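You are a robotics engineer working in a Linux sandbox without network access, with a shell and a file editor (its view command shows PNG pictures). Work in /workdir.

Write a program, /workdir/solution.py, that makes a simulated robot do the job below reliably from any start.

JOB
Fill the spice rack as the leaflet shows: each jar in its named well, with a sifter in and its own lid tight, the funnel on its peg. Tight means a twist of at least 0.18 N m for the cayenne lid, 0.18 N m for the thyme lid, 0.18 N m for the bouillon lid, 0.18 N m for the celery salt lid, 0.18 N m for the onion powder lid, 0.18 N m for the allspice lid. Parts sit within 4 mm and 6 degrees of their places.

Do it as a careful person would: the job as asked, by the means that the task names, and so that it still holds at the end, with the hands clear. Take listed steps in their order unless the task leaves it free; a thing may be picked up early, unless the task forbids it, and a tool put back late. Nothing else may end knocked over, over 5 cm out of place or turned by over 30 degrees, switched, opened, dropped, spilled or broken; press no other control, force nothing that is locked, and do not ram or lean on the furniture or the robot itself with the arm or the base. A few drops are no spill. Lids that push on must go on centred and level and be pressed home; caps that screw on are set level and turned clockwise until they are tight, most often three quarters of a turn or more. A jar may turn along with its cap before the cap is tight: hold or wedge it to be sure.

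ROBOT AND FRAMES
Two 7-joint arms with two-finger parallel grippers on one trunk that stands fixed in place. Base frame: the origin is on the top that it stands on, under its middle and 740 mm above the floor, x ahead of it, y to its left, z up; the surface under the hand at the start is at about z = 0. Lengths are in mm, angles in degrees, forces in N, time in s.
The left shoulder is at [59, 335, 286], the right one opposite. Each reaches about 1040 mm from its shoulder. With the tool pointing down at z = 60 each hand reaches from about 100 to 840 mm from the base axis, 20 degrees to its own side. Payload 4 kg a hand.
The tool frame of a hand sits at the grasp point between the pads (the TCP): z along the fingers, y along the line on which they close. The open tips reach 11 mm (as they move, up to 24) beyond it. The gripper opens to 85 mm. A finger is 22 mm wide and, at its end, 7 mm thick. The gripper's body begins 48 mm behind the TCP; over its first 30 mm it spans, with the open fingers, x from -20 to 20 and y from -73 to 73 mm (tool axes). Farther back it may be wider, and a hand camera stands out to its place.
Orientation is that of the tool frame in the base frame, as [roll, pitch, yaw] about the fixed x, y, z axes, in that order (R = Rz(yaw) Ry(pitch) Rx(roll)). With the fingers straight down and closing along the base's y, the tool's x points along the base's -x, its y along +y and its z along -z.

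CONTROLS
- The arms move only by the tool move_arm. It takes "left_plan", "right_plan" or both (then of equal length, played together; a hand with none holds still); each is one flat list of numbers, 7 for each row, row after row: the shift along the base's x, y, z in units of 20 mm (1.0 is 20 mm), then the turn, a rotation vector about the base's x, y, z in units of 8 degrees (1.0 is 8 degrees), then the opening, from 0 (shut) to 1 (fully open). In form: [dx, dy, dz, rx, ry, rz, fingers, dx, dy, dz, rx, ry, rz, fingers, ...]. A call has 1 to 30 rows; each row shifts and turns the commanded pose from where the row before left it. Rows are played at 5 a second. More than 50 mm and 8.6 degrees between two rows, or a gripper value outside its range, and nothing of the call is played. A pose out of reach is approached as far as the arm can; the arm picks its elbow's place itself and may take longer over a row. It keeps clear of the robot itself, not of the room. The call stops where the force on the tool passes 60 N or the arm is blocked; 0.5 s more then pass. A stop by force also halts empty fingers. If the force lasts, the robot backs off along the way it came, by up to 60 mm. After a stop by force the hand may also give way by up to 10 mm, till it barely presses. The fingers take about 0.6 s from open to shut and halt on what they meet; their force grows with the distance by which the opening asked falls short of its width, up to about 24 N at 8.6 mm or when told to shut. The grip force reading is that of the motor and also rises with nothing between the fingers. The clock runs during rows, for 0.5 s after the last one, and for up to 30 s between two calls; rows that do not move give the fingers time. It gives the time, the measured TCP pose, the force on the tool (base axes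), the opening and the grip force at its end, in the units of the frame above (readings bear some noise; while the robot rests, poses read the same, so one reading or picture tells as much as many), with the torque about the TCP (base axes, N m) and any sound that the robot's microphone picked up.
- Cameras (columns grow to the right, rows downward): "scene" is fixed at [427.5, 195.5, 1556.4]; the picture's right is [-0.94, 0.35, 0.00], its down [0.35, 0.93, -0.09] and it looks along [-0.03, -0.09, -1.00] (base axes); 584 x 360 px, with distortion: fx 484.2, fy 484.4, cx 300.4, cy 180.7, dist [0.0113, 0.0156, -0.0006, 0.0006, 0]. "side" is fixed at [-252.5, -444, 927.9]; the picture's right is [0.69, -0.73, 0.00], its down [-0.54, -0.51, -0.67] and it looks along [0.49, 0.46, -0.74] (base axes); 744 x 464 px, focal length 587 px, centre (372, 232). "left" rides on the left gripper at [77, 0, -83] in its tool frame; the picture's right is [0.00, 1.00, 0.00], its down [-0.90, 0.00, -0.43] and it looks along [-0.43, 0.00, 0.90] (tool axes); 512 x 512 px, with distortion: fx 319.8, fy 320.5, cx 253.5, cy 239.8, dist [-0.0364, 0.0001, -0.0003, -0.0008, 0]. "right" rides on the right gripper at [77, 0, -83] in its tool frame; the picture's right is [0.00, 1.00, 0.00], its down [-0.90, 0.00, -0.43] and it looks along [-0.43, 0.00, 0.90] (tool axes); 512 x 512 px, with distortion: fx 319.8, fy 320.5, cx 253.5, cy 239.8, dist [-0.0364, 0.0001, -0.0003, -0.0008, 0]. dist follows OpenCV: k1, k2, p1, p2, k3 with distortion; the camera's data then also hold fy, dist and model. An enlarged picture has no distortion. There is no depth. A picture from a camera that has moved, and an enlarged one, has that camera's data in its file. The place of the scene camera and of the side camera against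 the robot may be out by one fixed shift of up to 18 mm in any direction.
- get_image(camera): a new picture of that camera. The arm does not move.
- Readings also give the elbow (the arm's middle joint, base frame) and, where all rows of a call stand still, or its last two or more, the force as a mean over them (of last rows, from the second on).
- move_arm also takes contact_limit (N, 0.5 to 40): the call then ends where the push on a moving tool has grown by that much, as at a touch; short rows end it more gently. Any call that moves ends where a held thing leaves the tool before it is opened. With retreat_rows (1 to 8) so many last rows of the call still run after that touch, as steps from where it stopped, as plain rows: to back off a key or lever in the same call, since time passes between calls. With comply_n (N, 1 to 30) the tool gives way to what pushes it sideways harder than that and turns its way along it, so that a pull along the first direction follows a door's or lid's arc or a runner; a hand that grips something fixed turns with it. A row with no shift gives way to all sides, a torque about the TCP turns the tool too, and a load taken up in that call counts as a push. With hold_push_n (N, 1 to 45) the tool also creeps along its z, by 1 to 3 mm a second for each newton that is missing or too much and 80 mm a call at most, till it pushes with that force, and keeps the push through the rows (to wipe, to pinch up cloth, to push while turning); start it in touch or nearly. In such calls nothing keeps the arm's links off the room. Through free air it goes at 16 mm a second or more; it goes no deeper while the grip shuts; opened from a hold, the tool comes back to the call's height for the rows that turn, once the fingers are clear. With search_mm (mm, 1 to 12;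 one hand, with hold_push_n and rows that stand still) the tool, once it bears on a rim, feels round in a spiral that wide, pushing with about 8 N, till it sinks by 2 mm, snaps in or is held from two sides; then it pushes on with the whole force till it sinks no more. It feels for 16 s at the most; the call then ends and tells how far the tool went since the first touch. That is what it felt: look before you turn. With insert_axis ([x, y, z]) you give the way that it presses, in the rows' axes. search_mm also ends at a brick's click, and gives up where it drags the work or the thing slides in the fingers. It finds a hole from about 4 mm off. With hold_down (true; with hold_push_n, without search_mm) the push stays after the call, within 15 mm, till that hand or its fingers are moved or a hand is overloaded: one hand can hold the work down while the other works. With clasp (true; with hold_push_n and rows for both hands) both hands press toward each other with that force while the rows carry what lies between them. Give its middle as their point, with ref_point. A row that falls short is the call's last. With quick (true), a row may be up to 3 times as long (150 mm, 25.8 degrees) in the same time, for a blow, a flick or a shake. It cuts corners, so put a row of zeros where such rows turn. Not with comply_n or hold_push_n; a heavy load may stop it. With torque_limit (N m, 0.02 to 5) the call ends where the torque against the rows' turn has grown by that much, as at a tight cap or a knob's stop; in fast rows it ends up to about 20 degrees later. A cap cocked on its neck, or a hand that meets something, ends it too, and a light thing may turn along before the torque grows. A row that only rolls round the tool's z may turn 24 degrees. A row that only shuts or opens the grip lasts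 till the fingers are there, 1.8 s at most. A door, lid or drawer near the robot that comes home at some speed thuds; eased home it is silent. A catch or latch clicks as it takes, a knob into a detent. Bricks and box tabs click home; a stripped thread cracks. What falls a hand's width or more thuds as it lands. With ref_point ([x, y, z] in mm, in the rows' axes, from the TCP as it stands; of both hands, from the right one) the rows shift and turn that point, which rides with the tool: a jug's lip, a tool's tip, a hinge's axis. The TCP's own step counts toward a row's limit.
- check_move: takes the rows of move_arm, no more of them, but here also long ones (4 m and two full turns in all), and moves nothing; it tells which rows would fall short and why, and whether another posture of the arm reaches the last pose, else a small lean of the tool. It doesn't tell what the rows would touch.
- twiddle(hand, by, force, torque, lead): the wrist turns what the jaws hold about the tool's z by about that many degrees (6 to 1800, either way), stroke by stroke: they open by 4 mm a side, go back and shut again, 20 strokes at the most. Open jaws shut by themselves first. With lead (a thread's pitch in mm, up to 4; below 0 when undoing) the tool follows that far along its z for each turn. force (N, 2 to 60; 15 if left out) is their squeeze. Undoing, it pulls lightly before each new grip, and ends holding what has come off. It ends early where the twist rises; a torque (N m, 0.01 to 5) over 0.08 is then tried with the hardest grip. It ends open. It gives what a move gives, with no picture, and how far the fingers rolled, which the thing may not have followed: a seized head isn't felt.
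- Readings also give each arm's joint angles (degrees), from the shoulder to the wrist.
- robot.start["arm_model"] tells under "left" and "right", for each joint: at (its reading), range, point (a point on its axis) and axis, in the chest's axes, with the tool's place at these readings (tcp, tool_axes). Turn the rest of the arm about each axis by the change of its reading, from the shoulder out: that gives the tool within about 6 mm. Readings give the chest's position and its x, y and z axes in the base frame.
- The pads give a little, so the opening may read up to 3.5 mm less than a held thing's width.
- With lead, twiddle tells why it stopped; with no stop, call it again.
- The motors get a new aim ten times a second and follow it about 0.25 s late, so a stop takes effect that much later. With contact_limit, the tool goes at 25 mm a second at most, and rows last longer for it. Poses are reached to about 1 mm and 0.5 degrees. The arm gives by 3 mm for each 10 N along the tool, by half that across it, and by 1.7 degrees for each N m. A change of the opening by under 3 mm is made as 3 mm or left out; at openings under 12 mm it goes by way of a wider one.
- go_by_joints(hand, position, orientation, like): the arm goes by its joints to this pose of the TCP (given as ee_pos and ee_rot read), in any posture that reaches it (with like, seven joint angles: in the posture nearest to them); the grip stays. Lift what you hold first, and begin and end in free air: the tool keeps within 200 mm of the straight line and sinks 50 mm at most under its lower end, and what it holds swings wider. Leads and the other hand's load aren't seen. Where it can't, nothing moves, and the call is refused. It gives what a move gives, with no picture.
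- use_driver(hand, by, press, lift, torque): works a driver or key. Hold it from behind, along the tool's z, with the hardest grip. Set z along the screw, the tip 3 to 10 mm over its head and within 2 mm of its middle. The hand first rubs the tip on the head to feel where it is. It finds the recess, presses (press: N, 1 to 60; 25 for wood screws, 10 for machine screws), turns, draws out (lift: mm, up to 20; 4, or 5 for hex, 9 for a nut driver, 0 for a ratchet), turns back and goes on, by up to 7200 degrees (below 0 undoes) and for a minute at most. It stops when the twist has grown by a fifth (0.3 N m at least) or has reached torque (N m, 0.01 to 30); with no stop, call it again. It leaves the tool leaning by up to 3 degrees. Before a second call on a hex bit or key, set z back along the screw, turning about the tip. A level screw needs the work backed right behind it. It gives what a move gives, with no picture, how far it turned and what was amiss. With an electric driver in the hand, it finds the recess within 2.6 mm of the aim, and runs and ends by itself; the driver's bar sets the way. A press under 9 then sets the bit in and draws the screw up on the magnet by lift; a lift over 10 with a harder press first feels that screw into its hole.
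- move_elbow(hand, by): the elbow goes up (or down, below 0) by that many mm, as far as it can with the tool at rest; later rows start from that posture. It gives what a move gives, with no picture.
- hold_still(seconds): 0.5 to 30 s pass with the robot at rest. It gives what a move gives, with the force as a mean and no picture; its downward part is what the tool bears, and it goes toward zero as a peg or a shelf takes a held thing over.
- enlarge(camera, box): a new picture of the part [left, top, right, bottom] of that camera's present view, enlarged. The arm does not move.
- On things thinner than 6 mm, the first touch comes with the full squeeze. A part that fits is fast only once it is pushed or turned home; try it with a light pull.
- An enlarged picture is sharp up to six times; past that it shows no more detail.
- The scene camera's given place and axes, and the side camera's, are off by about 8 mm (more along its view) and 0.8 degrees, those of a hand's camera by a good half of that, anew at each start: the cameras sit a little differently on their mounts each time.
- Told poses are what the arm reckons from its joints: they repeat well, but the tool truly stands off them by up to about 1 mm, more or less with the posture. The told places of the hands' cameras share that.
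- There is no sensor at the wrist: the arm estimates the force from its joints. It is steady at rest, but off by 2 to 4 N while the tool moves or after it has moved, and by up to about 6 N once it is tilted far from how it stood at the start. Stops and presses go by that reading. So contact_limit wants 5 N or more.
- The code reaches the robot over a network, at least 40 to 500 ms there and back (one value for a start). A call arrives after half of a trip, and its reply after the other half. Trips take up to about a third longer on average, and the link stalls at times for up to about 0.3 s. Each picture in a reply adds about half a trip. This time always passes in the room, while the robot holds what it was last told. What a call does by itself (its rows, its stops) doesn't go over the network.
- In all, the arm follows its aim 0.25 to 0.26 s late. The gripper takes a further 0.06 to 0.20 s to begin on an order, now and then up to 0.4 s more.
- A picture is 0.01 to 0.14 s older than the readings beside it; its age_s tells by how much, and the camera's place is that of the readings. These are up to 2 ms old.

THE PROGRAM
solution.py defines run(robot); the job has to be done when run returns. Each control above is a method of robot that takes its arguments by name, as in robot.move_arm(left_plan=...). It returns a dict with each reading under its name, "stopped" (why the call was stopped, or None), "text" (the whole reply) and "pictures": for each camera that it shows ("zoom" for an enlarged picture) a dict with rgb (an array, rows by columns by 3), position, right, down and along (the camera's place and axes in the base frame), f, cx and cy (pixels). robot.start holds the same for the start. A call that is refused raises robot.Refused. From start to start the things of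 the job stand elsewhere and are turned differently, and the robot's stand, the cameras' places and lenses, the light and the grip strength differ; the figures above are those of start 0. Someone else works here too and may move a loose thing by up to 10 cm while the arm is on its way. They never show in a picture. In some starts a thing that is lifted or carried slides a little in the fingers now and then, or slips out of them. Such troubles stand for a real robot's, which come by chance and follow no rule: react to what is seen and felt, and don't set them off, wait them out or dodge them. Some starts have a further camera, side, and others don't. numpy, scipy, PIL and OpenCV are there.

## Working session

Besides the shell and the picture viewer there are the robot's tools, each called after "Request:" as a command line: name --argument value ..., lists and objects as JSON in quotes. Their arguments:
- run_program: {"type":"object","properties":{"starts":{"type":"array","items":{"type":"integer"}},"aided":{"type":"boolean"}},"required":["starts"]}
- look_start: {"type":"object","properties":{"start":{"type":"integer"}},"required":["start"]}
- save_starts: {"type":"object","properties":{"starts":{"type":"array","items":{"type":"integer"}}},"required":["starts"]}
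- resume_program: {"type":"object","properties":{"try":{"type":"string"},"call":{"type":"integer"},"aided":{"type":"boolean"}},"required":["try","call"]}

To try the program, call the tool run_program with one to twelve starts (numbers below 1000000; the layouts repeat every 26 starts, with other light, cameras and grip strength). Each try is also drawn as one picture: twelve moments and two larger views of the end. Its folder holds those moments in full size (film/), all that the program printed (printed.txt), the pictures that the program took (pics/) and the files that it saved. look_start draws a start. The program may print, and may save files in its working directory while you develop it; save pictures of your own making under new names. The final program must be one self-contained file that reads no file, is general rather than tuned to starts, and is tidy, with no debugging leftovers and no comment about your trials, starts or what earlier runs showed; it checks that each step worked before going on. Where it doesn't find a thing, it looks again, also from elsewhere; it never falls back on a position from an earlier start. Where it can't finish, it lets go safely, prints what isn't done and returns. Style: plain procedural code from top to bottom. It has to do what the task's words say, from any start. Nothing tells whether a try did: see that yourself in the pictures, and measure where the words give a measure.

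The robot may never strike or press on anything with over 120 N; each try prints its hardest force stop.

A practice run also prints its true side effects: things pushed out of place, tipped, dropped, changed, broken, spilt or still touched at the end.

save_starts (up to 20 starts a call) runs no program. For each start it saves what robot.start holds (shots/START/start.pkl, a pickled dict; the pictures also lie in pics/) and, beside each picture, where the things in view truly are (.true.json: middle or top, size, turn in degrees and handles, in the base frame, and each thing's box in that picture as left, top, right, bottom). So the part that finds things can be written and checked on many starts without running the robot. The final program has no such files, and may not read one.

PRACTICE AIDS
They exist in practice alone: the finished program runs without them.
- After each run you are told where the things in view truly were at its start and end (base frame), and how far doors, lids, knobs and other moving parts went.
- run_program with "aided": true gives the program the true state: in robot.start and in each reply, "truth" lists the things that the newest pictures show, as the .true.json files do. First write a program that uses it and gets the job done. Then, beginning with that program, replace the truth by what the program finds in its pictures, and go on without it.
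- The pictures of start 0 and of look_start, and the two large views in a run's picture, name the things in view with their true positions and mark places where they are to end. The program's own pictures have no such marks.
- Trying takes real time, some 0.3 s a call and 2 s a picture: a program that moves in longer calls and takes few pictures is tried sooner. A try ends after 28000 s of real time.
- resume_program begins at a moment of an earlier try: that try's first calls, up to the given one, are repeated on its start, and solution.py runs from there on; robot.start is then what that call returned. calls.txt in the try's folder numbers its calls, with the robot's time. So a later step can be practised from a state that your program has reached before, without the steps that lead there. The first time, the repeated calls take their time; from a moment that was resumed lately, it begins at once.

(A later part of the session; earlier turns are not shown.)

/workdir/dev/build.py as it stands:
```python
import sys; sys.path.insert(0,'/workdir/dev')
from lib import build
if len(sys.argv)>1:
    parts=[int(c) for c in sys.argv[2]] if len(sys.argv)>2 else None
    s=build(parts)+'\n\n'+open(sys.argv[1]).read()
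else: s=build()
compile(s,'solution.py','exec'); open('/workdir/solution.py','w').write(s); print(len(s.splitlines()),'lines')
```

```bash
cd /workdir; cat src/2_vision.py
```

```text
# ---------------------------------------------------------------------------------------------
# Pictures
# ---------------------------------------------------------------------------------------------

def wood_colour(pictures):
    """The commonest warm colour in these pictures, which is the table's."""
    rgb = np.vstack([p["rgb"][:280:3, ::3].reshape(-1, 3) for p in pictures]).astype(float)
    rgb = rgb[(rgb.max(1) < 250) & (rgb.min(1) > 25)]
    ratios = np.log(rgb[:, :2] / rgb[:, 1:])
    steps = np.array([0.01, 0.015])
    edges = [np.arange(0.03, 0.4, steps[0]), np.arange(0.15, 0.7, steps[1])]
    counts = cv2.GaussianBlur(np.histogramdd(ratios, edges)[0], (0, 0), 1.5)
    i, j = np.unravel_index(counts.argmax(), counts.shape)
    peak = np.array([edges[0][i], edges[1][j]]) + steps / 2
    near = (abs(ratios - peak) < 3.2 * steps).all(1)
    return np.median(rgb[near], 0) if near.any() else WOOD


def mounted(view, mount):
    """The view with its camera moved by mount: a shift and a turn in the camera's own axes."""
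    place, axes = view["told"]
    return dict(view, place=place + axes @ mount[:3], axes=axes @ turn(mount[3:]))


def project(view, points):
    q = (np.asarray(points, float) - view["place"]) @ view["axes"]
    depth = np.maximum(q[..., 2], 0.01)
    x, y = q[..., 0] / depth, q[..., 1] / depth
    k1, k2, p1, p2, k3 = view["dist"]
    r = np.minimum(x * x + y * y, 3)
    gain = 1 + r * (k1 + r * (k2 + r * k3))
    xy = np.clip(x * y, -3, 3)
    u = x * gain + 2 * p1 * xy + p2 * (r + 2 * np.minimum(x * x, 3))
    v = y * gain + 2 * p2 * xy + p1 * (r + 2 * np.minimum(y * y, 3))
    return np.clip(np.stack([u, v], -1) * view["focal"] + view["centre"], -9000, 9000)


def sample(image, pixels):
    """Interpolated values of an image at an array of pixel positions; 0 outside."""
    flat = pixels.reshape(-1, 2).astype(np.float32)
    rows = np.pad(flat, ((0, -len(flat) % 512), (0, 0))).reshape(-1, 512, 2)
    values = cv2.remap(image, rows, None, cv2.INTER_LINEAR)
    return values.reshape(-1, *image.shape[2:])[:len(flat)].reshape(pixels.shape[:-1] + image.shape[2:])


def in_sight(view, points):
    return sample(view["open"], project(view, points)) > 0.9


def make_view(picture, wood, mount, tool, opening):
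    """A hand camera's picture with its geometry, its colour maps and what the fingers leave open."""
    rgb = cv2.GaussianBlur(picture["rgb"].astype(np.float32), (0, 0), 0.7)
    rgb *= (WOOD / wood).astype(np.float32)
    axes = Rotation.from_matrix(np.array([picture[k] for k in ("right", "down", "along")]).T)
    view = mounted({"rgb": rgb, "told": (np.array(picture["position"], float), axes.as_matrix()),
                    "focal": np.array([picture["f"], picture.get("fy", picture["f"])]),
                    "centre": np.array([picture["cx"], picture["cy"]]),
                    "dist": picture.get("dist", np.zeros(5))}, mount)
    log = np.log(rgb + 12)
    a, b = log[..., 0] - log[..., 1] - 0.02, log[..., 1] - log[..., 2] - 0.07
    hue, saturation = np.degrees(np.arctan2(b, a)), np.hypot(a, b)
    for colour, (hues, saturations) in COLOURS.items():
        view[colour] = ((hue > hues[0]) & (hue <= hues[1]) & (saturation >= saturations[0])
                        & (saturation < saturations[1])).astype(np.float32)
    view["white"] *= rgb[..., 1] > 70
    hidden = np.zeros(rgb.shape[:2], np.uint8)
    for box in gripper_boxes(opening)[:11]:
        corners = project(view, grid(*box) @ tool[1].T + tool[0])
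        cv2.fillConvexPoly(hidden, cv2.convexHull(corners.astype(np.int32)), 1)
    hidden[[0, -1]] = hidden[:, [0, -1]] = 1
    view["open"] = 1 - cv2.dilate(hidden, np.ones((9, 9), np.uint8)).astype(np.float32)
    return view


def table_cells(view, z, step):
    """A level grid at height z under the view, with each cell's pixel."""
    half = min(1.5 * (view["place"][2] - z), 650)
    middle = view["place"][:2] + np.clip(0.8 * view["axes"][:2, 2] * view["place"][2], -300, 300)
    span = np.arange(-half, half, step)
    cells = grid(middle[0] + span, middle[1] + span, [z]).reshape(len(span), len(span), 3)
    return cells, project(view, cells)


def peaks(score, least, spacing):
    """Indices of the local maxima of a map, best first."""
    smooth = cv2.GaussianBlur(score, (0, 0), 1.0)
    top = cv2.dilate(smooth, np.ones((2 * spacing + 1,) * 2, np.uint8))
    found = []
    for cell in sorted(np.argwhere((smooth >= top) & (score > least)), key=lambda c: -smooth[tuple(c)]):
        if all(abs(cell - other).max() > spacing for other in found):
            found.append(cell)
    return [tuple(cell) for cell in found]


def ring_kernel(inner, outer, step):
    span = np.arange(-int(outer / step), int(outer / step) + 1) * step
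    radius = np.hypot(span[:, None], span)
    kernel = ((radius >= inner) & (radius <= outer)).astype(np.float32)
    return kernel / kernel.sum()


def disc_seeds(view, colour, cells, pixels, radius, step):
    """Middles of level discs of that colour and radius."""
    patch = sample(view[colour] * view["open"], pixels)
    inside = cv2.filter2D(patch, -1, ring_kernel(0, radius, step))
    outside = cv2.filter2D(patch, -1, ring_kernel(radius + 12, radius + 22, step))
    score = np.where(inside > 0.4, inside - 0.7 * outside, 0).astype(np.float32)
    return [cells[cell][:2] for cell in peaks(score, 0.33, int(18 / step))[:14]]


# ---------------------------------------------------------------------------------------------
# Fitting outlines to edges. An outline is an array with a row for each point on it: the point,
# its tangent, a point inside the shape, and the colour change that marks the inside (zeros: any).
# ---------------------------------------------------------------------------------------------

BRIGHTER = np.array([0.2, 0.2, 0.6])
DARKER = np.array([-0.33, -0.33, -0.33])
ANY = np.zeros(3)


def richer(colour):
    hue = np.radians(np.mean(COLOURS[colour][0]))
    return np.array([np.cos(hue), np.sin(hue) - np.cos(hue), -np.sin(hue)])


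def outline(points, tangents, inside, cue):
    return np.stack(np.broadcast_arrays(points, tangents, np.asarray(inside, float), cue), 1)


def segment(start, end, inside, cue, count):
    start, end = np.array(start, float), np.array(end, float)
    points = start + np.linspace(0.12, 0.88, count)[:, None] * (end - start)
    return outline(points, (end - start) / np.linalg.norm(end - start), inside, cue)


def rectangle(middle, half_x, half_y, cue, counts):
    corners = [np.add(middle, (x * half_x, y * half_y, 0)) for x, y in ((-1, -1), (1, -1), (1, 1), (-1, 1))]
    return np.vstack([segment(corners[i], corners[(i + 1) % 4], middle, cue, counts[i % 2]) for i in range(4)])


def arc(radius, z, cue, middle=0, half=180, count=36):
    angles = np.radians(middle + half * (2 * (np.arange(count) + 0.5) / count - 1))
    out = np.stack([np.cos(angles), np.sin(angles), 0 * angles], 1)
    return outline(radius * out + [0, 0, z], np.cross([0, 0, 1], out), (0, 0, z), cue)


def moved(shape, shift):
    return shape + np.outer([1, 0, 1, 0], shift)


def posed(points, pose):
    """Points of a thing's frame at the pose (x, y, z, roll, pitch, yaw)."""
    return points @ (spin(pose[5]) @ turn([pose[3], pose[4], 0])).T + pose[:3]


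def standing(place, z=0):
    return np.array([place[0], place[1], z, 0, 0, place[2]], float)


def body_points(kind):
    """Points all round a thing, in its own frame."""
    half, radius, height = SHAPES[kind]
    if half:
        return grid(*[np.linspace(-half, half, 5)] * 2, np.linspace(0, height, 5))
    return np.vstack([arc(radius, z, ANY, count=16)[:, 0] for z in np.linspace(0, height, 3)])


def hiding(view, things):
    """The view without the parts that these things cover."""
    hidden = np.zeros(view["open"].shape, np.uint8)
    for thing in things:
        pixels = project(view, posed(body_points(thing["kind"]), thing["pose"]))
        cv2.fillConvexPoly(hidden, cv2.convexHull(pixels.astype(np.int32)), 1)
    return dict(view, open=view["open"] * (1 - cv2.dilate(hidden, np.ones((7, 7), np.uint8))))


def find_edges(view, shape, pose, reach):
    """For each outline point the nearest strong edge within reach pixels: pixel, normal, strength."""
    pixels, ahead, inside = (project(view, posed(p, pose))
                             for p in (shape[:, 0], shape[:, 0] + shape[:, 1], shape[:, 2]))
    normals = (ahead - pixels)[:, ::-1] * [1, -1]
    normals /= np.linalg.norm(normals, axis=1, keepdims=True) + 1e-9
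    normals *= np.where(((pixels - inside) * normals).sum(1) < 0, -1, 1)[:, None]
    steps = np.arange(-np.ceil(reach) - 1.5, np.ceil(reach) + 1.6, 0.5)
    profile = sample(view["rgb"], pixels[:, None] + steps[:, None] * normals[:, None])
    change = (profile[:, :-4] - profile[:, 4:]) / (profile.mean(1, keepdims=True) + 12)
    cue = shape[:, 3]
    response = np.where(cue.any(1)[:, None], (change * cue[:, None]).sum(2), np.linalg.norm(change, axis=2) / 1.7)
    steps = steps[2:-2]
    before, here, after = response[:, :-2], response[:, 1:-1], response[:, 2:]
    crest = np.where((here >= before) & (here > after), here, 0)
    best = (crest * np.exp(-0.5 * (steps[1:-1] / reach) ** 2)).argmax(1)
    rows = np.arange(len(best))
    before, here, after = before[rows, best], here[rows, best], after[rows, best]
    offset = steps[best + 1] + 0.25 * np.clip((before - after) / np.minimum(before - 2 * here + after, -1e-6), -2, 2)
    return pixels + offset[:, None] * normals, normals, crest[rows, best] * (sample(view["open"], pixels) > 0.9)


def edge_misses(view, shape, pose, edges):
    return ((project(view, posed(shape[:, 0], pose)) - edges[0]) * edges[1]).sum(1)


def fit_outline(view, shape, pose, doubt, reach, weakest=0.05):
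    """Move a thing's pose until its outline lies on the picture's edges.

    doubt says how far off each of the six figures may be (0: fixed), reach how far in mm to look
    for edges at first. Gives the pose and the share of the visible outline that found its edge.
    """
    pose, doubt = np.array(pose, float), np.array(doubt, float)
    free, guess = doubt > 0, pose.copy()
    pixels_per_mm = view["focal"][0] / np.linalg.norm(posed(shape[:, 0].mean(0), pose) - view["place"])
    reach = max(reach * pixels_per_mm, 2.0)
    for width in (reach, max(reach * 0.6, 2.0), max(reach * 0.3, 1.5), 1.5):
        edges = find_edges(view, shape, pose, width)
        good = edges[2] > weakest
        if good.sum() < 8:
            return pose, 0.0
        weights = np.sqrt(np.minimum(edges[2] / (4 * weakest), 1)) * good
        for _ in range(4):
            misses = edge_misses(view, shape, pose, edges)
            slopes = np.array([edge_misses(view, shape, pose + 0.05 * step, edges) - misses
                               for step in np.eye(6)[free]]).T / 0.05
            trust = weights ** 2 / (1 + (misses / (0.4 * width)) ** 2) / width ** 2
            normal = slopes.T @ (slopes * trust[:, None]) + np.diag(doubt[free] ** -2)
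            pull = slopes.T @ (trust * misses) + (pose - guess)[free] / doubt[free] ** 2
            pose[free] -= np.linalg.solve(normal, pull)
    on_edge = good & (abs(edge_misses(view, shape, pose, edges)) < max(1.0, 0.6 * pixels_per_mm))
    seen = in_sight(view, posed(shape[:, 0], pose)).sum()
    return pose, on_edge.sum() / max(seen, 0.4 * len(shape))


def share(view, colour, points):
    """The share of the visible points that have this colour."""
    pixels = project(view, points)
    seen = sample(view["open"], pixels)
    return (sample(view[colour], pixels) * seen).sum(-1) / np.maximum(seen.sum(-1), 0.3 * seen.shape[-1])


def camera_from(view, pose):
    """The camera's position in a thing's own frame."""
    return (view["place"] - pose[:3]) @ spin(pose[5]) @ turn([pose[3], pose[4], 0])


def bearing(vector):
    return np.degrees(np.arctan2(vector[1], vector[0]))


# ---------------------------------------------------------------------------------------------
# Finding the things
# ---------------------------------------------------------------------------------------------

def label_middle(spice):
    return np.add(SPICES[spice][2], (0, -35.1, 0))


def rack_outline(empty_wells=tuple(SPICES)):
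    parts = [rectangle(label_middle(s), 30.8, 6.9, richer(SPICES[s][0]), (8, 3)) for s in SPICES]
    parts += [rectangle(SPICES[s][2], WELL_HALF, WELL_HALF, DARKER, (4, 4)) for s in empty_wells]
    return np.vstack(parts)


def label_points(spice):
    return label_middle(spice) + grid(np.linspace(-28, 28, 8), [-4, 4], [0])


def find_rack(view):
    """The rack's place from its row of coloured labels, with a score from 0 to 1."""
    best = (0.0, None)
    yaws = np.arange(0, 360, 3.0)
    spins = np.array([spin(yaw) for yaw in yaws])
    for spice in ("thyme", "cayenne", "onion powder", "celery salt"):
        middle = label_middle(spice)
        cells, pixels = table_cells(view, middle[2], 3)
        patch = cv2.morphologyEx(sample(view[SPICES[spice][0]], pixels), cv2.MORPH_CLOSE, np.ones((3, 3)))
        _, _, stats, centres = cv2.connectedComponentsWithStats((patch > 0.4).astype(np.uint8))
        for area, (column, row) in zip(stats[1:, 4], centres[1:]):
            if 35 < area < 190:
                seed = cells[int(round(row)), int(round(column))]
                origins = seed - spins @ middle
                shares = [sample(view[SPICES[s][0]], project(view, origins[:, None] + label_points(s) @ spins.transpose(0, 2, 1))).mean(1)
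                          for s in SPICES]
                scores = np.minimum(shares, 0.7).mean(0) / 0.7
                i = scores.argmax()
                if scores[i] > best[0]:
                    best = (scores[i], np.array([*origins[i, :2], yaws[i]]))
    return best


def find_leaflet(views, rack):
    """The middle of the leaflet's foot, with its y pointing to the wall, and a score from 0 to 1."""
    step, best = 5, (0.0, None)
    span = np.arange(-600, 601, step)
    along, across = np.meshgrid(np.arange(-260, 261, step), np.arange(-30, 31, step), indexing="ij")
    parts = [(across >= 10) & (abs(along) < 195), (across <= -10) & (abs(along) < 195),
             (abs(across) <= 10) & (along > 220), (abs(across) <= 10) & (along < -220)]
    for yaw in rack[2] + np.r_[-40:41:2, 140:221:2]:
        cells = placed(grid(span, span[90:], [0]), (*rack[:2], yaw)).reshape(len(span), -1, 3)[:, 40:115]
        pixels = [project(view, cells) for view in views]
        seen = sum(sample(view["open"], p) for view, p in zip(views, pixels))
        white = sum(sample(view["white"] * view["open"], p) for view, p in zip(views, pixels)) / np.maximum(seen, 0.01)
        other = np.minimum(seen, 1) * (1 - white)
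        paper, front, end, other_end = (cv2.filter2D(image, -1, (part / part.sum()).astype(np.float32))
                                        for image, part in zip((white, other, other, other), parts))
        score = (paper * front * (1 + end + other_end) / 3)[70:-70]
        cell = np.unravel_index(score.argmax(), score.shape)
        if score[cell] > best[0]:
            best = (score[cell], np.array([*cells[70:-70][cell][:2], yaw]))
    return best


def peg_outline():
    plate = [(76, -80, 12), (140, -80, 12), (140, 80, 12), (76, 80, 12)]
    return np.vstack([segment(plate[i], plate[i + 1], PEG, ANY, count) for i, count in enumerate((6, 14, 6))]
                     + [moved(arc(PEG_RADIUS, 0, DARKER, count=16), PEG)])


def lid_outline(camera, colour):
    near = bearing(camera)
    if np.hypot(*camera[:2]) < 1.2 * LID_RADIUS:
        return arc(LID_RADIUS - 0.4, LID_HEIGHT - 0.6, richer(colour))
    half = np.degrees(np.arccos(LID_RADIUS / np.hypot(*camera[:2])))
    return np.vstack([arc(LID_RADIUS - 0.4, LID_HEIGHT - 0.6, richer(colour), near + 180, 180 - half, 26),
                      arc(LID_RADIUS, 0.3, richer(colour), near, half, 20)])


def sifter_outline(camera):
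    near = bearing(camera)
    return np.vstack([arc(SIFTER_RADIUS, SIFTER_HEIGHT, BRIGHTER, near + 180, 115, 30),
                      arc(SIFTER_RADIUS, SIFTER_HEIGHT, BRIGHTER, near, 65, 10)])


def hole_middles():
    return np.vstack([(0, 0, SIFTER_HEIGHT), arc(HOLE_RING, SIFTER_HEIGHT, ANY, count=8)[:, 0]])


def holes_outline():
    return np.vstack([moved(arc(HOLE_RADIUS, 0, DARKER, count=8), middle) for middle in hole_middles()])


def funnel_outline():
    return np.vstack([arc(FUNNEL_RADIUS, 1, ANY), arc(SPOUT_BORE, FUNNEL_HEIGHT, DARKER, count=12)])


def faces_toward(camera):
    """Yaws of the jar's four faces, each with how squarely the camera sees its outside."""
    views = [(yaw, (camera - [0, 0, 41]) @ spin(yaw) - [JAR_HALF, 0, 0]) for yaw in (0, 90, 180, 270)]
    return [(yaw, ray[0] / np.linalg.norm(ray)) for yaw, ray in views]


def jar_outline(camera):
    """The labels' edges: all of those that face the camera, and the tops of the others through the glass."""
    parts = []
    for yaw, facing in faces_toward(camera):
        low, high = (np.array([[LABEL_FACE, y, z] for y in (-LABEL_HALF, LABEL_HALF)]) @ spin(yaw).T
                     for z in (LABEL_FOOT, LABEL_TOP))
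        middle = (low + high).mean(0) / 2
        parts.append(segment(*high, middle, ANY, 12 if facing > 0.1 else 8))
        if facing > 0.1:
            parts += [segment(*low, middle, ANY, 8)] + [segment(low[i], high[i], middle, ANY, 7) for i in (0, 1)]
    return np.vstack(parts)


def jar_patches(spice, camera):
    """A jar as convex patches of one tint each, in the order in which they hide each other."""
    label, filling = np.array(TINTS[spice])
    sheet = grid([LABEL_FACE], [-LABEL_HALF, LABEL_HALF], [LABEL_FOOT, LABEL_TOP])
    sheets = [(sheet @ spin(yaw).T, facing > 0) for yaw, facing in faces_toward(camera)]
    return ([(grid([-21, 21], [-21, 21], [0, 66]), (-0.02, -0.02, -0.2))]
            + [(points, (-0.05, -0.05, -1.1)) for points, outside in sheets if not outside]
            + [(grid([-18, 18], [-18, 18], [4, 63]), filling * 0.55 - (0, 0, 0.65)),
               (grid([-18, 18], [-18, 18], [63]), filling * 0.7 - (0.03, 0.05, 0.2)),
               (arc(15.5, SPICE_LEVEL, ANY, count=12)[:, 0], filling)]
            + [(points, label) for points, outside in sheets if outside])


def match_jar(view, spice, place, yaws, search):
    """Match a painted jar to the picture near a place: the best pose and its likeness, about 1 if true."""
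    camera, best = view["place"], (standing((*place[:2], yaws[0])), 0.0)

    def flat(points):
        return camera[:2] + (points - camera)[:, :2] * (camera[2] - SPICE_LEVEL) / (camera[2] - points[:, 2:])

    bounds = flat(placed(grid([-31, 31], [-31, 31], [0, SPICE_LEVEL]), (*place[:2], 0)))
    corner, size, search = bounds.min(0) - 6, (np.ptp(bounds, axis=0) / 2).astype(int) + 6, int(search / 2)
    cells = grid(*(corner[i] + 0.5 + 2 * np.arange(-search, size[i] + search) for i in (0, 1)), [SPICE_LEVEL])
    pixels = project(view, cells.reshape(*size + 2 * search, 3))
    seen, log = sample(view["open"], pixels), np.log(sample(view["rgb"], pixels) + 12)
    if seen.mean() < 0.2:
        return best
    weight = np.float32([1, 1, 0.5])
    tints = np.dstack([log[..., 0] - log[..., 1] - 0.17, log[..., 1] - log[..., 2] - 0.33,
                       log.mean(2) - np.percentile(log.mean(2)[seen > 0.5], 60)]) * weight * seen[..., None]
    for yaw in yaws:
        pose, canvas = standing((*place[:2], yaw)), np.zeros((*2 * size, 4), np.float32)
        for points, tint in jar_patches(spice, camera_from(view, pose)):
            hull = cv2.convexHull((16 * (flat(posed(points, pose)) - corner)[:, ::-1]).astype(np.int32))
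            cv2.fillConvexPoly(canvas, hull, (*np.multiply(tint, weight).tolist(), 1), shift=4)
        canvas = cv2.resize(canvas, None, fx=0.5, fy=0.5, interpolation=cv2.INTER_AREA)
        painted, counts = cv2.GaussianBlur(canvas[..., :3], (0, 0), 0.6), cv2.dilate(canvas[..., 3], np.ones((5, 5)))
        common, of_picture, of_paint = (cv2.matchTemplate(image, template, cv2.TM_CCORR) for image, template in (
            (tints, painted), ((tints ** 2).sum(2), counts), (seen, (painted ** 2).sum(2))))
        likeness = 2.2 * common / (of_picture + np.maximum(of_paint, 0.7 * (painted ** 2).sum()))
        cell = np.unravel_index(likeness.argmax(), likeness.shape)
        if likeness[cell] > best[1]:
            best = (pose + [*2 * (np.array(cell) - search), 0, 0, 0, 0], float(likeness[cell]))
    return best


def brightness(view, points):
    return np.log(sample(view["rgb"], project(view, points)).mean(-1) + 12)


def match_holes(view, pose, reach):
    """Shift and turn a sifter's pose until its nine holes lie on dark spots; also gives their contrast."""
    span = np.arange(-reach, reach + 0.1, 0.8)
    shifts, best = grid(span, span, [0]), (pose, 0.0)
    between = np.vstack([arc(radius, SIFTER_HEIGHT, ANY, count=8)[:, 0] for radius in (4.6, 14)])
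    for yaw in range(0, 45, 6):
        dark, light = (brightness(view, posed(shifts[:, None] + points @ spin(yaw).T, pose))
                       for points in (hole_middles(), between))
        contrast = np.percentile(light, 25, axis=1) - (dark.mean(1) + np.percentile(dark, 75, axis=1)) / 2
        i = contrast.argmax()
        if contrast[i] > best[1]:
            best = (np.array([*posed(shifts[i], pose), *pose[3:5] @ spin(yaw)[:2, :2], pose[5] + yaw]), contrast[i])
    return best


def measure(view, kind, spice, pose, doubt, reach):
    """A thing's pose from its edges, starting at a pose near it, and the share of them that fit."""
    camera = camera_from(view, pose)
    if kind == "jar":
        return fit_outline(view, jar_outline(camera), pose, doubt, reach)
    if kind == "lid":
        return fit_outline(view, lid_outline(camera, SPICES[spice][0]), pose, doubt, reach, 0.08)
    if kind == "funnel":
        return fit_outline(view, funnel_outline(), pose, doubt, reach, 0.035)
    if np.linalg.norm(camera) < 260:
        turned, contrast = match_holes(view, pose, reach)
        if contrast > 0.2:
            return fit_outline(view, holes_outline(), turned, (*doubt[:3], *[max(doubt[3:5])] * 2, 5), 0.8)
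    return fit_outline(view, sifter_outline(camera), pose, doubt, reach)


def funnel_contrast(view, pose):
    """The share of a funnel's rim that is darker than the table beside it, if its bore is darker still."""
    inside, outside = (brightness(view, posed(arc(radius, z, ANY)[:, 0], pose)) for radius, z in ((21, 4), (32, 0)))
    bore = brightness(view, posed(np.array([[0, 0, FUNNEL_HEIGHT]]), pose))[0]
    return np.mean(inside < outside - 0.06) * (bore < np.median(inside) - 0.15)


def funnel_seeds(view, cells, pixels, step):
    """Dark dots of the size of the spout's bore, each over a dim disc."""
    patch = np.log(sample(view["rgb"][..., 2].copy(), pixels) + 12)
    dot = cv2.morphologyEx(patch, cv2.MORPH_CLOSE, (ring_kernel(0, 6.5, step) > 0).astype(np.uint8)) - patch
    dot = cv2.filter2D(dot * (sample(view["open"], pixels) > 0.9), -1, ring_kernel(0, 2.5, step))
    score = dot - 4 * cv2.filter2D(dot, -1, ring_kernel(7, 20, step))
    seeds = [cells[cell][:2] for cell in peaks(score, 0.15, int(10 / step))[:60]]
    return [seed for seed in seeds if funnel_contrast(view, standing((*seed, 0))) > 0.5]


def recognise(view, kind, spice, place, yaws):
    """The pose of a thing that stands on the table near a place, and how sure that is, about 1 at best."""
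    if kind == "jar":
        return match_jar(view, spice, place, yaws, 22)
    pose, fit = measure(view, kind, spice, standing((*place[:2], 0)), (8, 8, 0, 0, 0, 0), 3 if kind == "funnel" else 6)
    _, radius, height = SHAPES[kind]
    if kind == "funnel":
        likeness = funnel_contrast(view, pose)
    else:
        likeness = share(view, SPICES[spice][0] if spice else "white", posed(arc(0.82 * radius, height, ANY)[:, 0], pose))
    return pose, fit * min(likeness / 0.75, 1)


def find_things(view):
    """All that looks like one of the loose things in this view, each with its score."""
    step = 2.0
    high, low = (table_cells(view, z, step) for z in (SPICE_LEVEL, 16))
    seeds = {("sifter", None): disc_seeds(view, "white", *low, SIFTER_RADIUS, step),
             ("funnel", None): funnel_seeds(view, *table_cells(view, FUNNEL_HEIGHT, step), step)}
    for spice, (colour, filling, _) in SPICES.items():
        seeds["jar", spice] = disc_seeds(view, filling, *high, 17, step)
        seeds["lid", spice] = disc_seeds(view, colour, *low, LID_RADIUS, step)
    found = []
    for (kind, spice), places in seeds.items():
        for place in places:
            pose, score = recognise(view, kind, spice, place, np.arange(0, 90, 9))
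            if score > 0.55:
                found.append({"kind": kind, "spice": spice, "pose": pose, "score": score, "camera": view["place"]})
    return found
```

```bash
cd /workdir; python3 dev/build.py dev/rec.py; tail -n 30 /tmp/m1.txt | cut -c1-200; tail -n 30 /tmp/m2.txt | cut -c1-200
```

```text
1558 lines
Not done: allspice lid, onion powder lid, celery salt lid, bouillon lid
   t 303.3 calls 173 cpu 8
== layout 12
   leaned jar cayenne left [117. 214.  70. -76. -25.]
   relay left jar cayenne [115. 223.] -> [385. 306.] None
   leaned sifter celery salt right [187. 359.  29. 126.  30.]
   relay right sifter None [180. 368.] -> [205. 246.] None
   leaned lid thyme right [ 288. -385.   32.  354.  -15.]
   relay right lid thyme [ 282. -384.] -> [ 350. -309.] None
Not done: allspice lid, onion powder lid, celery salt lid, bouillon lid
   t 306.8 calls 174 cpu 14
== layout 13
   relay left jar onion powder [ 147. -159.] -> [167. -66.] None
   relay left sifter None [ 197. -239.] -> [ 257. -126.] None
   leaned sifter celery salt left [ 176. -330.   31.   28.  -15.]
   relay left sifter None [ 171. -333.] -> [ 257. -126.] None
Not done: allspice lid, onion powder lid, celery salt lid, bouillon lid
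   t 341.3 calls 175 cpu 8
== layout 14
   leaned jar thyme left [165. 414.  70. 417. -25.]
   relay left jar thyme [160. 406.] -> [224. 232.] None
   leaned jar celery salt left [136. 248.  68. 273. -35.]
   relay left jar celery salt [135. 261.] -> [194. 202.] None
Not done: allspice lid, onion powder lid, celery salt lid, bouillon lid
   t 303.5 calls 167 cpu 5
== layout 15
   leaned jar celery salt left [161. 247.  68. -79. -35.]
   relay left jar celery salt [159. 259.] -> [213. 273.] None
Not done: allspice lid, onion powder lid, celery salt lid, bouillon lid
   t 280.1 calls 155 cpu 4
MOCK limit right 179 499 [ 392. -327.  356.]
   leaned jar celery salt left [268. 426.  71. 376. -15.]
   relay left jar celery salt [262. 424.] -> [350. 336.] None
   leaned lid cayenne right [ 175. -280.   29.  393.  -35.]
   relay right lid cayenne [ 164. -287.] -> [ 200. -234.] None
   leaned funnel None left [ 228. -369.   60.  -90.   15.]
   relay left funnel None [ 228. -375.] -> [ 230. -264.] None
Not done: allspice lid, onion powder lid, celery salt lid, bouillon lid
   t 299.5 calls 175 cpu 11
== layout 22
   leaned jar bouillon left [100. 184.  70. 265. -25.]
   relay left jar bouillon [101. 193.] -> [311. 193.] None
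Not done: allspice lid, onion powder lid, celery salt lid, bouillon lid
   t 273.8 calls 154 cpu 5
== layout 23
   leaned jar thyme left [258. 336.  71.   6. -15.]
   relay left jar thyme [252. 335.] -> [488. 412.] None
   leaned jar cayenne left [105. 190.  70. 314. -25.]
   relay left jar cayenne [ 98. 197.] -> [188. 142.] None
   leaned lid cayenne left [ 133. -251.   32.  373.  -15.]
   relay left lid cayenne [ 127. -252.] -> [ 188. -188.] None
Not done: allspice lid, onion powder lid, celery salt lid, bouillon lid
   t 310.4 calls 174 cpu 11
== layout 24
   relay right sifter None [133. 120.] -> [163.  20.] None
   leaned sifter celery salt left [172. 396.  30. 390. -25.]
   relay left sifter None [164. 391.] -> [223. 290.] None
   relay right lid cayenne [ 484. -281.] -> [ 433. -190.] None
Not done: allspice lid, onion powder lid, celery salt lid, bouillon lid
   t 341.8 calls 180 cpu 9
```

Request:
run_program --starts '[0,25,2]'

```text
start 0: the program ran to its end; ended at 1757 s after 765 calls; force stops 0; side effects: none; picture: runs/020_start0/film.png
truly, at the start (base frame, mm): spice rack middle [408.0, 118.0, 31.0], turned 80.0 degrees; cayenne jar middle [502.0, 463.0, 41.0], turned 101.0 degrees; jar sifter middle [353.0, 529.0, 8.0], turned 73.0 degrees; thyme jar middle [224.0, 28.0, 41.0], turned 74.0 degrees; jar sifter middle [165.0, 406.0, 8.0], turned 81.0 degrees; bouillon jar middle [377.0, 352.0, 41.0], turned -62.0 degrees; jar sifter middle [243.0, 194.0, 8.0], turned 107.0 degrees; celery salt jar middle [284.0, 347.0, 41.0], turned -139.0 degrees; jar sifter middle [443.0, -89.0, 8.0], turned -127.0 degrees; onion powder jar middle [428.0, 470.0, 41.0], turned -16.0 degrees; jar sifter middle [310.0, -155.0, 8.0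], turned -162.0 degrees; allspice jar middle [597.0, 353.0, 41.0], turned 26.0 degrees; jar sifter middle [295.0, -285.0, 8.0], turned -177.0 degrees; spice funnel middle [384.0, -267.0, 25.0], turned 142.0 degrees; cayenne lid middle [362.0, -423.0, 11.0], turned -83.0 degrees; thyme lid middle [77.0, -115.0, 11.0], turned 160.0 degrees
truly, at the end (base frame, mm): 
  368.3 STOP move_arm [array([186. , 149.4, 178.7, -48.5,   0.2])] stopped in row 11 (left hand): the held thing left the tool; the commanded pose is 
  368.3 slipped sifter [186.  149.4 178.7 -48.5   0.2] 0.0
  406.8 lose sifter None [163.4  78.7]
  428.3 lose sifter None [163.4  77.6]
  647.4 STOP move_arm [array([429.9,  80.2, 176.7,  -9.7,  -0.7])] stopped in row 12 (left hand): the held thing left the tool; the commanded pose is 
  647.4 slipped sifter [429.9  80.2 176.7  -9.7  -0.7] 6.1
  909.9 FAILED sifter onion powder
 1092.8 FAILED sifter celery salt
 1482.1 lose funnel None [224.4  85.4]
 1503.4 lose funnel None [224.2  85.2]
 1752.6 FAILED funnel None
Not done: onion powder sifter, celery salt sifter, onion powder lid, celery salt lid, funnel
t 1756.5

start 25: the program ran to its end; ended at 2102 s after 883 calls; force stops 0; side effects: none; picture: runs/020_start25/film.png
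truly, at the start (base frame, mm): spice rack middle [369.0, -55.0, 31.0], turned -84.0 degrees; cayenne jar middle [457.0, 142.0, 41.0], turned 116.0 degrees; jar sifter middle [456.0, 353.0, 8.0], turned -169.0 degrees; thyme jar middle [340.0, 407.0, 41.0], turned -83.0 degrees; jar sifter middle [385.0, 152.0, 8.0], turned 12.0 degrees; bouillon jar middle [155.0, 360.0, 41.0], turned -8.0 degrees; jar sifter middle [350.0, 218.0, 8.0], turned -132.0 degrees; celery salt jar middle [430.0, 232.0, 41.0], turned 132.0 degrees; jar sifter middle [520.0, -456.0, 8.0], turned 2.0 degrees; onion powder jar middle [231.0, 312.0, 41.0], turned -138.0 degrees; jar sifter middle [189.0, -67.0, 8.0], turned 84.0 degrees; allspice jar middle [170.0, 184.0, 41.0], turned 10.0 degrees; jar sifter middle [112.0, -91.0, 8.0], turned 109.0 degrees; spice funnel middle [208.0, 83.0, 25.0], turned -162.0 degrees; cayenne lid middle [594.0, -420.0, 11.0], turned 109.0 degrees; thyme lid middle [174.0, -223.0, 11.0], turned -70.0 degrees
truly, at the end (base frame, mm): spice rack middle [369.0, -55.0, 31.0], turned -84.0 degrees; cayenne jar middle [352.0, 324.0, 41.0], turned -180.0 degrees; jar sifter middle [415.0, -19.0, 125.0], turned -162.0 degrees; thyme jar middle [415.0, -18.0, 85.0], turned -83.0 degrees; jar sifter middle [330.0, 43.0, 93.0], turned 76.0 degrees; bouillon jar middle [422.0, -88.0, 85.0], turned -84.0 degrees; jar sifter middle [337.0, -27.0, 93.0], turned -96.0 degrees; celery salt jar middle [330.0, 43.0, 53.0], turned -173.0 degrees; jar sifter middle [520.0, -456.0, 8.0], turned 2.0 degrees; onion powder jar middle [337.0, -27.0, 53.0], turned -173.0 degrees; jar sifter middle [422.0, -88.0, 125.0], turned 165.0 degrees; allspice jar middle [344.0, -97.0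, 53.0], turned 6.0 degrees; jar sifter middle [345.0, -97.0, 94.0], turned -152.0 degrees; spice funnel middle [208.0, 83.0, 25.0], turned -162.0 degrees; cayenne lid middle [594.0, -420.0, 11.0], turned 109.0 degrees; thyme lid middle [415.0, -18.0, 126.0], turned -67.0 degrees
  943.8 FAILED jar cayenne
 1205.8 lose lid allspice [ 429.9 -406.1]
 1225.1 lose lid allspice [ 431.2 -406.2]
 1454.3 FAILED lid allspice
 1824.1 lose funnel None [206.8  84.2]
 1835.8 lose funnel None [206.8  84.2]
 2097.9 FAILED funnel None
Not done: cayenne jar, cayenne sifter, allspice lid, cayenne lid, funnel
t 2102.0

start 2: the program ran to its end; ended at 1600 s after 753 calls; force stops 0; side effects: none; picture: runs/020_start2/film.png
truly, at the start (base frame, mm): spice rack middle [385.0, 99.0, 31.0], turned -73.0 degrees; cayenne jar middle [510.0, 312.0, 41.0], turned 65.0 degrees; jar sifter middle [271.0, 403.0, 8.0], turned 170.0 degrees; thyme jar middle [311.0, 336.0, 41.0], turned -107.0 degrees; jar sifter middle [83.0, 184.0, 8.0], turned 29.0 degrees; bouillon jar middle [386.0, 454.0, 41.0], turned 68.0 degrees; jar sifter middle [216.0, 232.0, 8.0], turned 157.0 degrees; celery salt jar middle [176.0, 359.0, 41.0], turned 111.0 degrees; jar sifter middle [166.0, 80.0, 8.0], turned 162.0 degrees; onion powder jar middle [400.0, 353.0, 41.0], turned 17.0 degrees; jar sifter middle [182.0, -90.0, 8.0], turned -159.0 degrees; allspice jar middle [246.0, 466.0, 41.0], turned -13.0 degrees; jar sifter middle [325.0, -97.0, 8.0], turned 79.0 degrees; spice funnel middle [194.0, -253.0, 25.0], turned 114.0 degrees; cayenne lid middle [445.0, -262.0, 11.0], turned 21.0 degrees; thyme lid middle [358.0, -413.0, 11.0], turned -83.0 degrees
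truly, at the end (base frame, mm): spice rack middle [385.0, 98.0, 31.0], turned -73.0 degrees; cayenne jar middle [402.0, 210.0, 85.0], turned 109.0 degrees; jar sifter middle [271.0, 403.0, 8.0], turned 170.0 degrees; thyme jar middle [423.0, 143.0, 85.0], turned -71.0 degrees; jar sifter middle [348.0, 121.0, 93.0], turned 32.0 degrees; bouillon jar middle [443.0, 77.0, 85.0], turned 16.0 degrees; jar sifter middle [368.0, 54.0, 93.0], turned 101.0 degrees; celery salt jar middle [382.0, 336.0, 41.0], turned 90.0 degrees; jar sifter middle [423.0, 143.0, 125.0], turned -121.0 degrees; onion powder jar middle [348.0, 121.0, 53.0], turned 18.0 degrees; jar sifter middle [443.0, 77.0, 125.0], turned -72.0 degrees; allspice jar middle [368.0, 54.0, 53.0], turned 18.0 degrees; jar sifter middle [402.0, 210.0, 125.0], turned 173.0 degrees; spice funnel middle [194.0, -253.0, 25.0], turned 114.0 degrees; cayenne lid middle [402.0, 210.0, 126.0], turned -24.0 degrees; thyme lid middle [423.0, 143.0, 126.0], turned -99.0 degrees
  847.1 FAILED jar celery salt
 1368.8 lose funnel None [ 194.2 -253. ]
 1379.9 lose funnel None [ 194.2 -252.8]
 1595.5 FAILED funnel None
Not done: celery salt jar, celery salt sifter, celery salt lid, funnel
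t 1599.9
```

```bash
cd /workdir; ls runs/020_start0 | head -20; grep -v " pic " runs/020_start25/log.txt | cut -c1-190 | head -150
```

```text
calls.txt
film
film.png
log.txt
pics
printed.txt
rec.pkl
solution.py
   31.8 elbow right [ 41.6  22.3  -1.3 103.7   0.9  54.2  46.7]
   42.1 elbow right [  47.7   26.6    1.    96.9   -0.7   56.7 -136.3]
   58.2 elbow right [-31.8  11.7   4.1  76.2  -0.4  92.  -89. ]
   67.6 elbow right [-112.3   12.4    4.3   75.4   -1.4   92.8  -88.3]
   76.9 elbow right [-60.3   1.3 -15.1  91.9   0.2  86.6   0.2]
   93.0 elbow left [46.9 23.1 -1.7 86.1  0.5 70.6 46.2]
  111.3 elbow left [  5.2  11.8   0.7  76.   -0.1  92.5 -88.9]
  120.9 elbow left [-72.4  11.8   3.3  76.2  -0.6  91.9 -89.1]
  124.3 bearings [369.4 -55.2 275.9] [532.5 -27.4 270. ] 19 {'left': array([ 1.9,  0.9,  3.1,  0.3,  0.2, -0.5]), 'right': array([-1.1,  1.4, -2.7, -0.3,  0.7, -0.2])}
  124.3     jar bouillon [153.9 360.5   0. ]
  124.3     jar cayenne [455.  141.4  27. ]
  124.3     jar allspice [169.3 184.2   9. ]
  124.3     jar celery salt [429.3 231.6  45. ]
  124.3     sifter None [454.3 353.    0. ]
  124.3     sifter None [383.6 151.5   0. ]
  124.3     sifter None [187.  -66.5   0. ]
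  124.3     sifter None [349.2 217.4   0. ]
  124.3     funnel None [206.9  83.5   0. ]
  124.3     sifter None [110.3 -90.6   0. ]
  124.3     lid onion powder [ 277.9 -393.6    0. ]
  124.3     lid thyme [ 172.3 -222.4    0. ]
  124.3     lid celery salt [ 151.2 -311.3    0. ]
  124.3     lid bouillon [ 529.9 -332.3    0. ]
  124.3     lid allspice [ 429.9 -406.1    0. ]
  124.3     sifter None [ 519.4 -456.3    0. ]
  124.3     lid cayenne [ 593.6 -420.2    0. ]
  124.3     jar onion powder [229.9 312.5  36. ]
  124.3     jar thyme [337.8 406.4   9. ]
  124.3 take jar bouillon left [153.9 376.2  65.7  90.  -45. ]
  159.6 locate jar bouillon [157.7 359.6  -3. ] [ 0. -4. -3.] 0.94
  164.0 locate jar bouillon [155.7 357.6  -9. ] [-2. -2. -6.] 0.83
  184.5 take jar bouillon left [260.4 203.   72.1 -29.8   0. ]
  186.6 locate jar bouillon [260.3 202.8  61.4] [-0.9  0.2 -1.6] 0.99
  191.6 locate jar bouillon [260.3 202.6  61.4] [-0.1 -0.1 -0.1] 0.97
  200.9 held jar [ 0.6 -0.8 -0.8] 0.35 0.98
  200.9 seat jar bouillon [-0.6  0.1  0.   0.   0.   0.1] 0.84
  208.2 insert jar [0. 0.] touch 0.86 gap 0.76 [   0.5    0.2    0.8 -360.2   -0.3] [-0.4  1.2  8.2]
  211.3 check jar bouillon [ 0.2 -0.1  1.3  0.   0.  -0.2] 0.98
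  211.3 done jar bouillon
  211.3 take jar thyme left [337.8 406.4  72.1   9.    0. ]
  215.3 locate jar thyme [339.  406.4   6.7] [-1.4 -0.7 -2.3] 0.92
  219.9 locate jar thyme [339.1 406.6   7. ] [0.1 0.2 0.2] 0.89
  230.0 held jar [-0.5 -1.3 -0.7] 0.30 0.93
  230.0 seat jar thyme [-0.2  0.1  0.1  0.   0.  -0. ] 0.61
  237.2 insert jar [0. 0.] touch 0.97 gap 0.97 [   0.6   -0.8    1.  -359.9   -0.3] [0.3 0.  8.8]
  240.4 check jar thyme [ 0.8 -0.4  0.7  0.   0.   0.4] 0.98
  240.4 done jar thyme
  240.4 take jar cayenne left [455.  141.4  72.1 297.    0. ]
  243.6 locate jar cayenne [455.1 141.9  26.6] [-1.2 -0.6 -0.4] 1.01
  248.2 locate jar cayenne [455.3 142.3  26.3] [ 0.2  0.5 -0.3] 0.98
  257.8 held jar [ 0.  -0.7 -0.4] 0.11 0.95
  257.8 seat jar cayenne [0.  0.  0.3 0.  0.  0. ] 0.37
  265.4 held jar [ 0.  -0.9 -0.5] 0.03 0.98
  265.4 seat jar cayenne [0.  0.  0.3 0.  0.  0. ] 0.36
  273.5 held jar [ 0.5  0.5 -0.4] -0.03 0.98
  273.5 seat jar cayenne [0.  0.  0.1 0.  0.  0. ] 0.38
  280.9 held jar [-0.1  0.1 -0.1] -0.09 0.95
  280.9 seat jar cayenne [0.  0.  0.4 0.  0.  0. ] 0.37
  296.4 take jar cayenne left [350.9 323.9  72.1   0.2   0. ]
  300.8 elbow left [ -0.3   8.1  -1.2 124.1   0.   47.9  -1. ]
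  300.8 locate jar cayenne [350.4 323.8   0.6] [ 0.8 -0.8  0.6] 1.02
  305.6 locate jar cayenne [350.5 323.9   0.4] [ 0.1  0.1 -0.1] 0.99
  315.6 held jar [ 0.5 -1.5 -0.6] 0.08 0.95
  315.6 seat jar cayenne [0.  0.  0.2 0.  0.  0. ] 0.38
  323.6 held jar [ 0.2  0.  -0.4] 0.14 0.98
  323.6 seat jar cayenne [0.  0.  0.3 0.  0.  0. ] 0.39
  330.9 held jar [-0.2  0.1  0. ] 0.19 0.95
  330.9 seat jar cayenne [0.  0.  0.1 0.  0.  0. ] 0.38
  338.5 held jar [-0.2 -0.5 -0.2] -0.19 0.95
  338.5 seat jar cayenne [0.  0.  0.1 0.  0.  0. ] 0.37
  354.3 take jar cayenne left [351.4 323.6  72.1   0.1   0. ]
  358.6 elbow left [ -0.4   7.9  -1.1 124.2  -0.1  47.5  -0.7]
  358.6 locate jar cayenne [351.4 322.4   0.4] [-0.6 -0.9  0.4] 1.02
  363.3 locate jar cayenne [351.4 322.4   0.4] [-0.   0.1  0. ] 0.99
  374.2 held jar [-0.3 -1.2 -0.6] 0.13 0.98
  374.2 seat jar cayenne [0.  0.  0.3 0.  0.  0. ] 0.44
  381.8 held jar [-0.2 -0.2 -0.2] 0.21 0.98
  381.8 seat jar cayenne [0.  0.  0.2 0.  0.  0. ] 0.38
  389.9 held jar [ 0.5 -0.2  0.1] -0.01 0.98
  389.9 seat jar cayenne [0.  0.  0.4 0.  0.  0. ] 0.42
  397.3 held jar [-0.3  0.3 -0.7] -0.22 0.98
  397.3 seat jar cayenne [0.  0.  0.3 0.  0.  0. ] 0.35
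  413.2 take jar cayenne left [351.5 323.6  72.1  -0.3   0. ]
  417.4 elbow left [  0.1   7.9  -0.9 124.2   0.2  47.7  -0.9]
  417.4 locate jar cayenne [351.  323.6   0.1] [0.2 0.4 0.1] 1.01
  422.1 locate jar cayenne [351.2 323.5   0.2] [ 0.2 -0.1  0.1] 0.99
  432.1 held jar [-0.1 -1.  -0.6] 0.14 0.98
  432.1 seat jar cayenne [0.  0.  0.3 0.  0.  0. ] 0.40
  440.3 held jar [-0.  -0.3 -0.7] 0.14 0.98
  440.3 seat jar cayenne [0.  0.  0.3 0.  0.  0. ] 0.34
  448.3 held jar [ 0.6  0.9 -0.4] -0.03 0.95
  448.3 seat jar cayenne [0.  0.  0.2 0.  0.  0. ] 0.38
  455.6 held jar [-0.7 -0.4 -0.3] -0.11 0.95
  455.6 seat jar cayenne [0.  0.  0.3 0.  0.  0. ] 0.40
  471.6 take jar cayenne left [349.8 323.2  72.1   0.1   0. ]
  475.9 elbow left [ -0.5   7.8  -1.6 124.2   0.3  48.1  -1.4]
  475.9 locate jar cayenne [350.  322.6   0.4] [ 0.1 -1.2  0.4] 1.01
  480.9 locate jar cayenne [350.2 323.    0.5] [0.1 0.3 0.1] 0.99
  491.7 held jar [-0.2 -0.6 -0.7] 0.23 0.98
  491.7 seat jar cayenne [0.  0.  0.1 0.  0.  0. ] 0.35
  499.1 held jar [ 0.  -0.1 -0.7] -0.18 0.98
  499.1 seat jar cayenne [0.  0.  0.1 0.  0.  0. ] 0.34
  506.8 held jar [ 0.2  0.  -0.2] 0.14 0.98
  506.8 seat jar cayenne [0.  0.  0.1 0.  0.  0. ] 0.35
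  515.0 held jar [-0.3  0.3  0.1] 0.10 0.95
  515.0 seat jar cayenne [0.  0.  0.4 0.  0.  0. ] 0.41
  530.7 take jar cayenne left [349.6 324.5  72.1   0.    0. ]
  534.8 elbow left [ -0.9   7.7  -1.3 124.2  -0.3  48.1  -0.3]
  534.8 locate jar cayenne [349.5 324.3   0.4] [-1.2 -0.   0.4] 1.02
  539.7 locate jar cayenne [349.3 324.6   0.3] [-0.3  0.3 -0. ] 0.98
  549.4 held jar [ 0.7 -0.9 -0.6] 0.15 0.95
  549.4 seat jar cayenne [0.  0.  0.2 0.  0.  0. ] 0.41
  556.8 held jar [ 0.1 -0.  -0.3] 0.12 0.95
  556.8 seat jar cayenne [0.  0.  0.1 0.  0.  0. ] 0.42
  564.3 held jar [ 0.1 -0.2 -0.3] 0.01 0.95
  564.3 seat jar cayenne [0. 0. 0. 0. 0. 0.] 0.38
  572.3 held jar [ 0.6  0.7 -0.2] -0.01 0.98
  572.3 seat jar cayenne [0.  0.  0.2 0.  0.  0. ] 0.36
  589.8 take jar cayenne left [350.4 324.4  72.1   0.1   0. ]
  594.1 elbow left [ -0.7   8.1  -1.6 124.2   0.3  47.9  -1.1]
  594.1 locate jar cayenne [349.2 324.6   0.4] [ 0.6 -0.7  0.4] 1.02
  599.0 locate jar cayenne [349.6 324.4   0.5] [ 0.4 -0.2  0.1] 0.99
  608.9 held jar [-0.2 -0.7 -0.5] 0.17 0.95
  608.9 seat jar cayenne [0.  0.  0.1 0.  0.  0. ] 0.37
  616.4 held jar [-0.4  0.4 -0.1] 0.17 0.98
  616.4 seat jar cayenne [0.  0.  0.2 0.  0.  0. ] 0.37
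  623.9 held jar [ 0.8 -0.1 -0.3] -0.22 0.98
  623.9 seat jar cayenne [0.  0.  0.1 0.  0.  0. ] 0.40
  631.4 held jar [-0.  -0.7  0.3] 0.31 0.95
  631.4 seat jar cayenne [0. 0. 0. 0. 0. 0.] 0.34
  647.3 take jar cayenne left [350.6 324.2  72.1  -0.1   0. ]
  651.2 elbow left [ -0.4   8.1  -1.1 124.3   0.1  47.7  -0.6]
  651.2 locate jar cayenne [350.3 323.4   0.2] [ 0.2 -1.3  0.2] 1.01
  656.2 locate jar cayenne [350.2 323.4   0.2] [-0.1  0.1  0. ] 0.99
  666.4 held jar [-0.1 -0.6 -0.5] 0.04 1.00
  666.4 seat jar cayenne [0.  0.  0.3 0.  0.  0. ] 0.39
  673.9 held jar [-0.4 -0.5 -0.5] 0.24 0.98
  673.9 seat jar cayenne [0.  0.  0.1 0.  0.  0. ] 0.35
  681.4 held jar [ 0.3  0.2 -0. ] -0.00 0.95
  681.4 seat jar cayenne [0.  0.  0.1 0.  0.  0. ] 0.35
  688.9 held jar [ 0.3  0.5 -0.1] -0.06 0.95
  688.9 seat jar cayenne [0.  0.  0.2 0.  0.  0. ] 0.36
  704.3 take jar cayenne left [350.3 324.   72.1   0.1   0. ]
  708.7 elbow left [ -0.1   8.1  -0.9 124.3   0.   47.7  -0.8]
  708.7 locate jar cayenne [350.2 323.6   0.8] [-0.2 -0.1  0.8] 1.01
  713.8 locate jar cayenne [350.1 323.8   0.7] [-0.1  0.2 -0.1] 0.99
  723.8 held jar [ 0.2 -0.9 -0.5] 0.17 0.98
  723.8 seat jar cayenne [0.  0.  0.1 0.  0.  0. ] 0.37
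  731.5 held jar [-0.5 -0.1 -0.5] 0.08 0.98
  731.5 seat jar cayenne [0.  0.  0.2 0.  0.  0. ] 0.38
```

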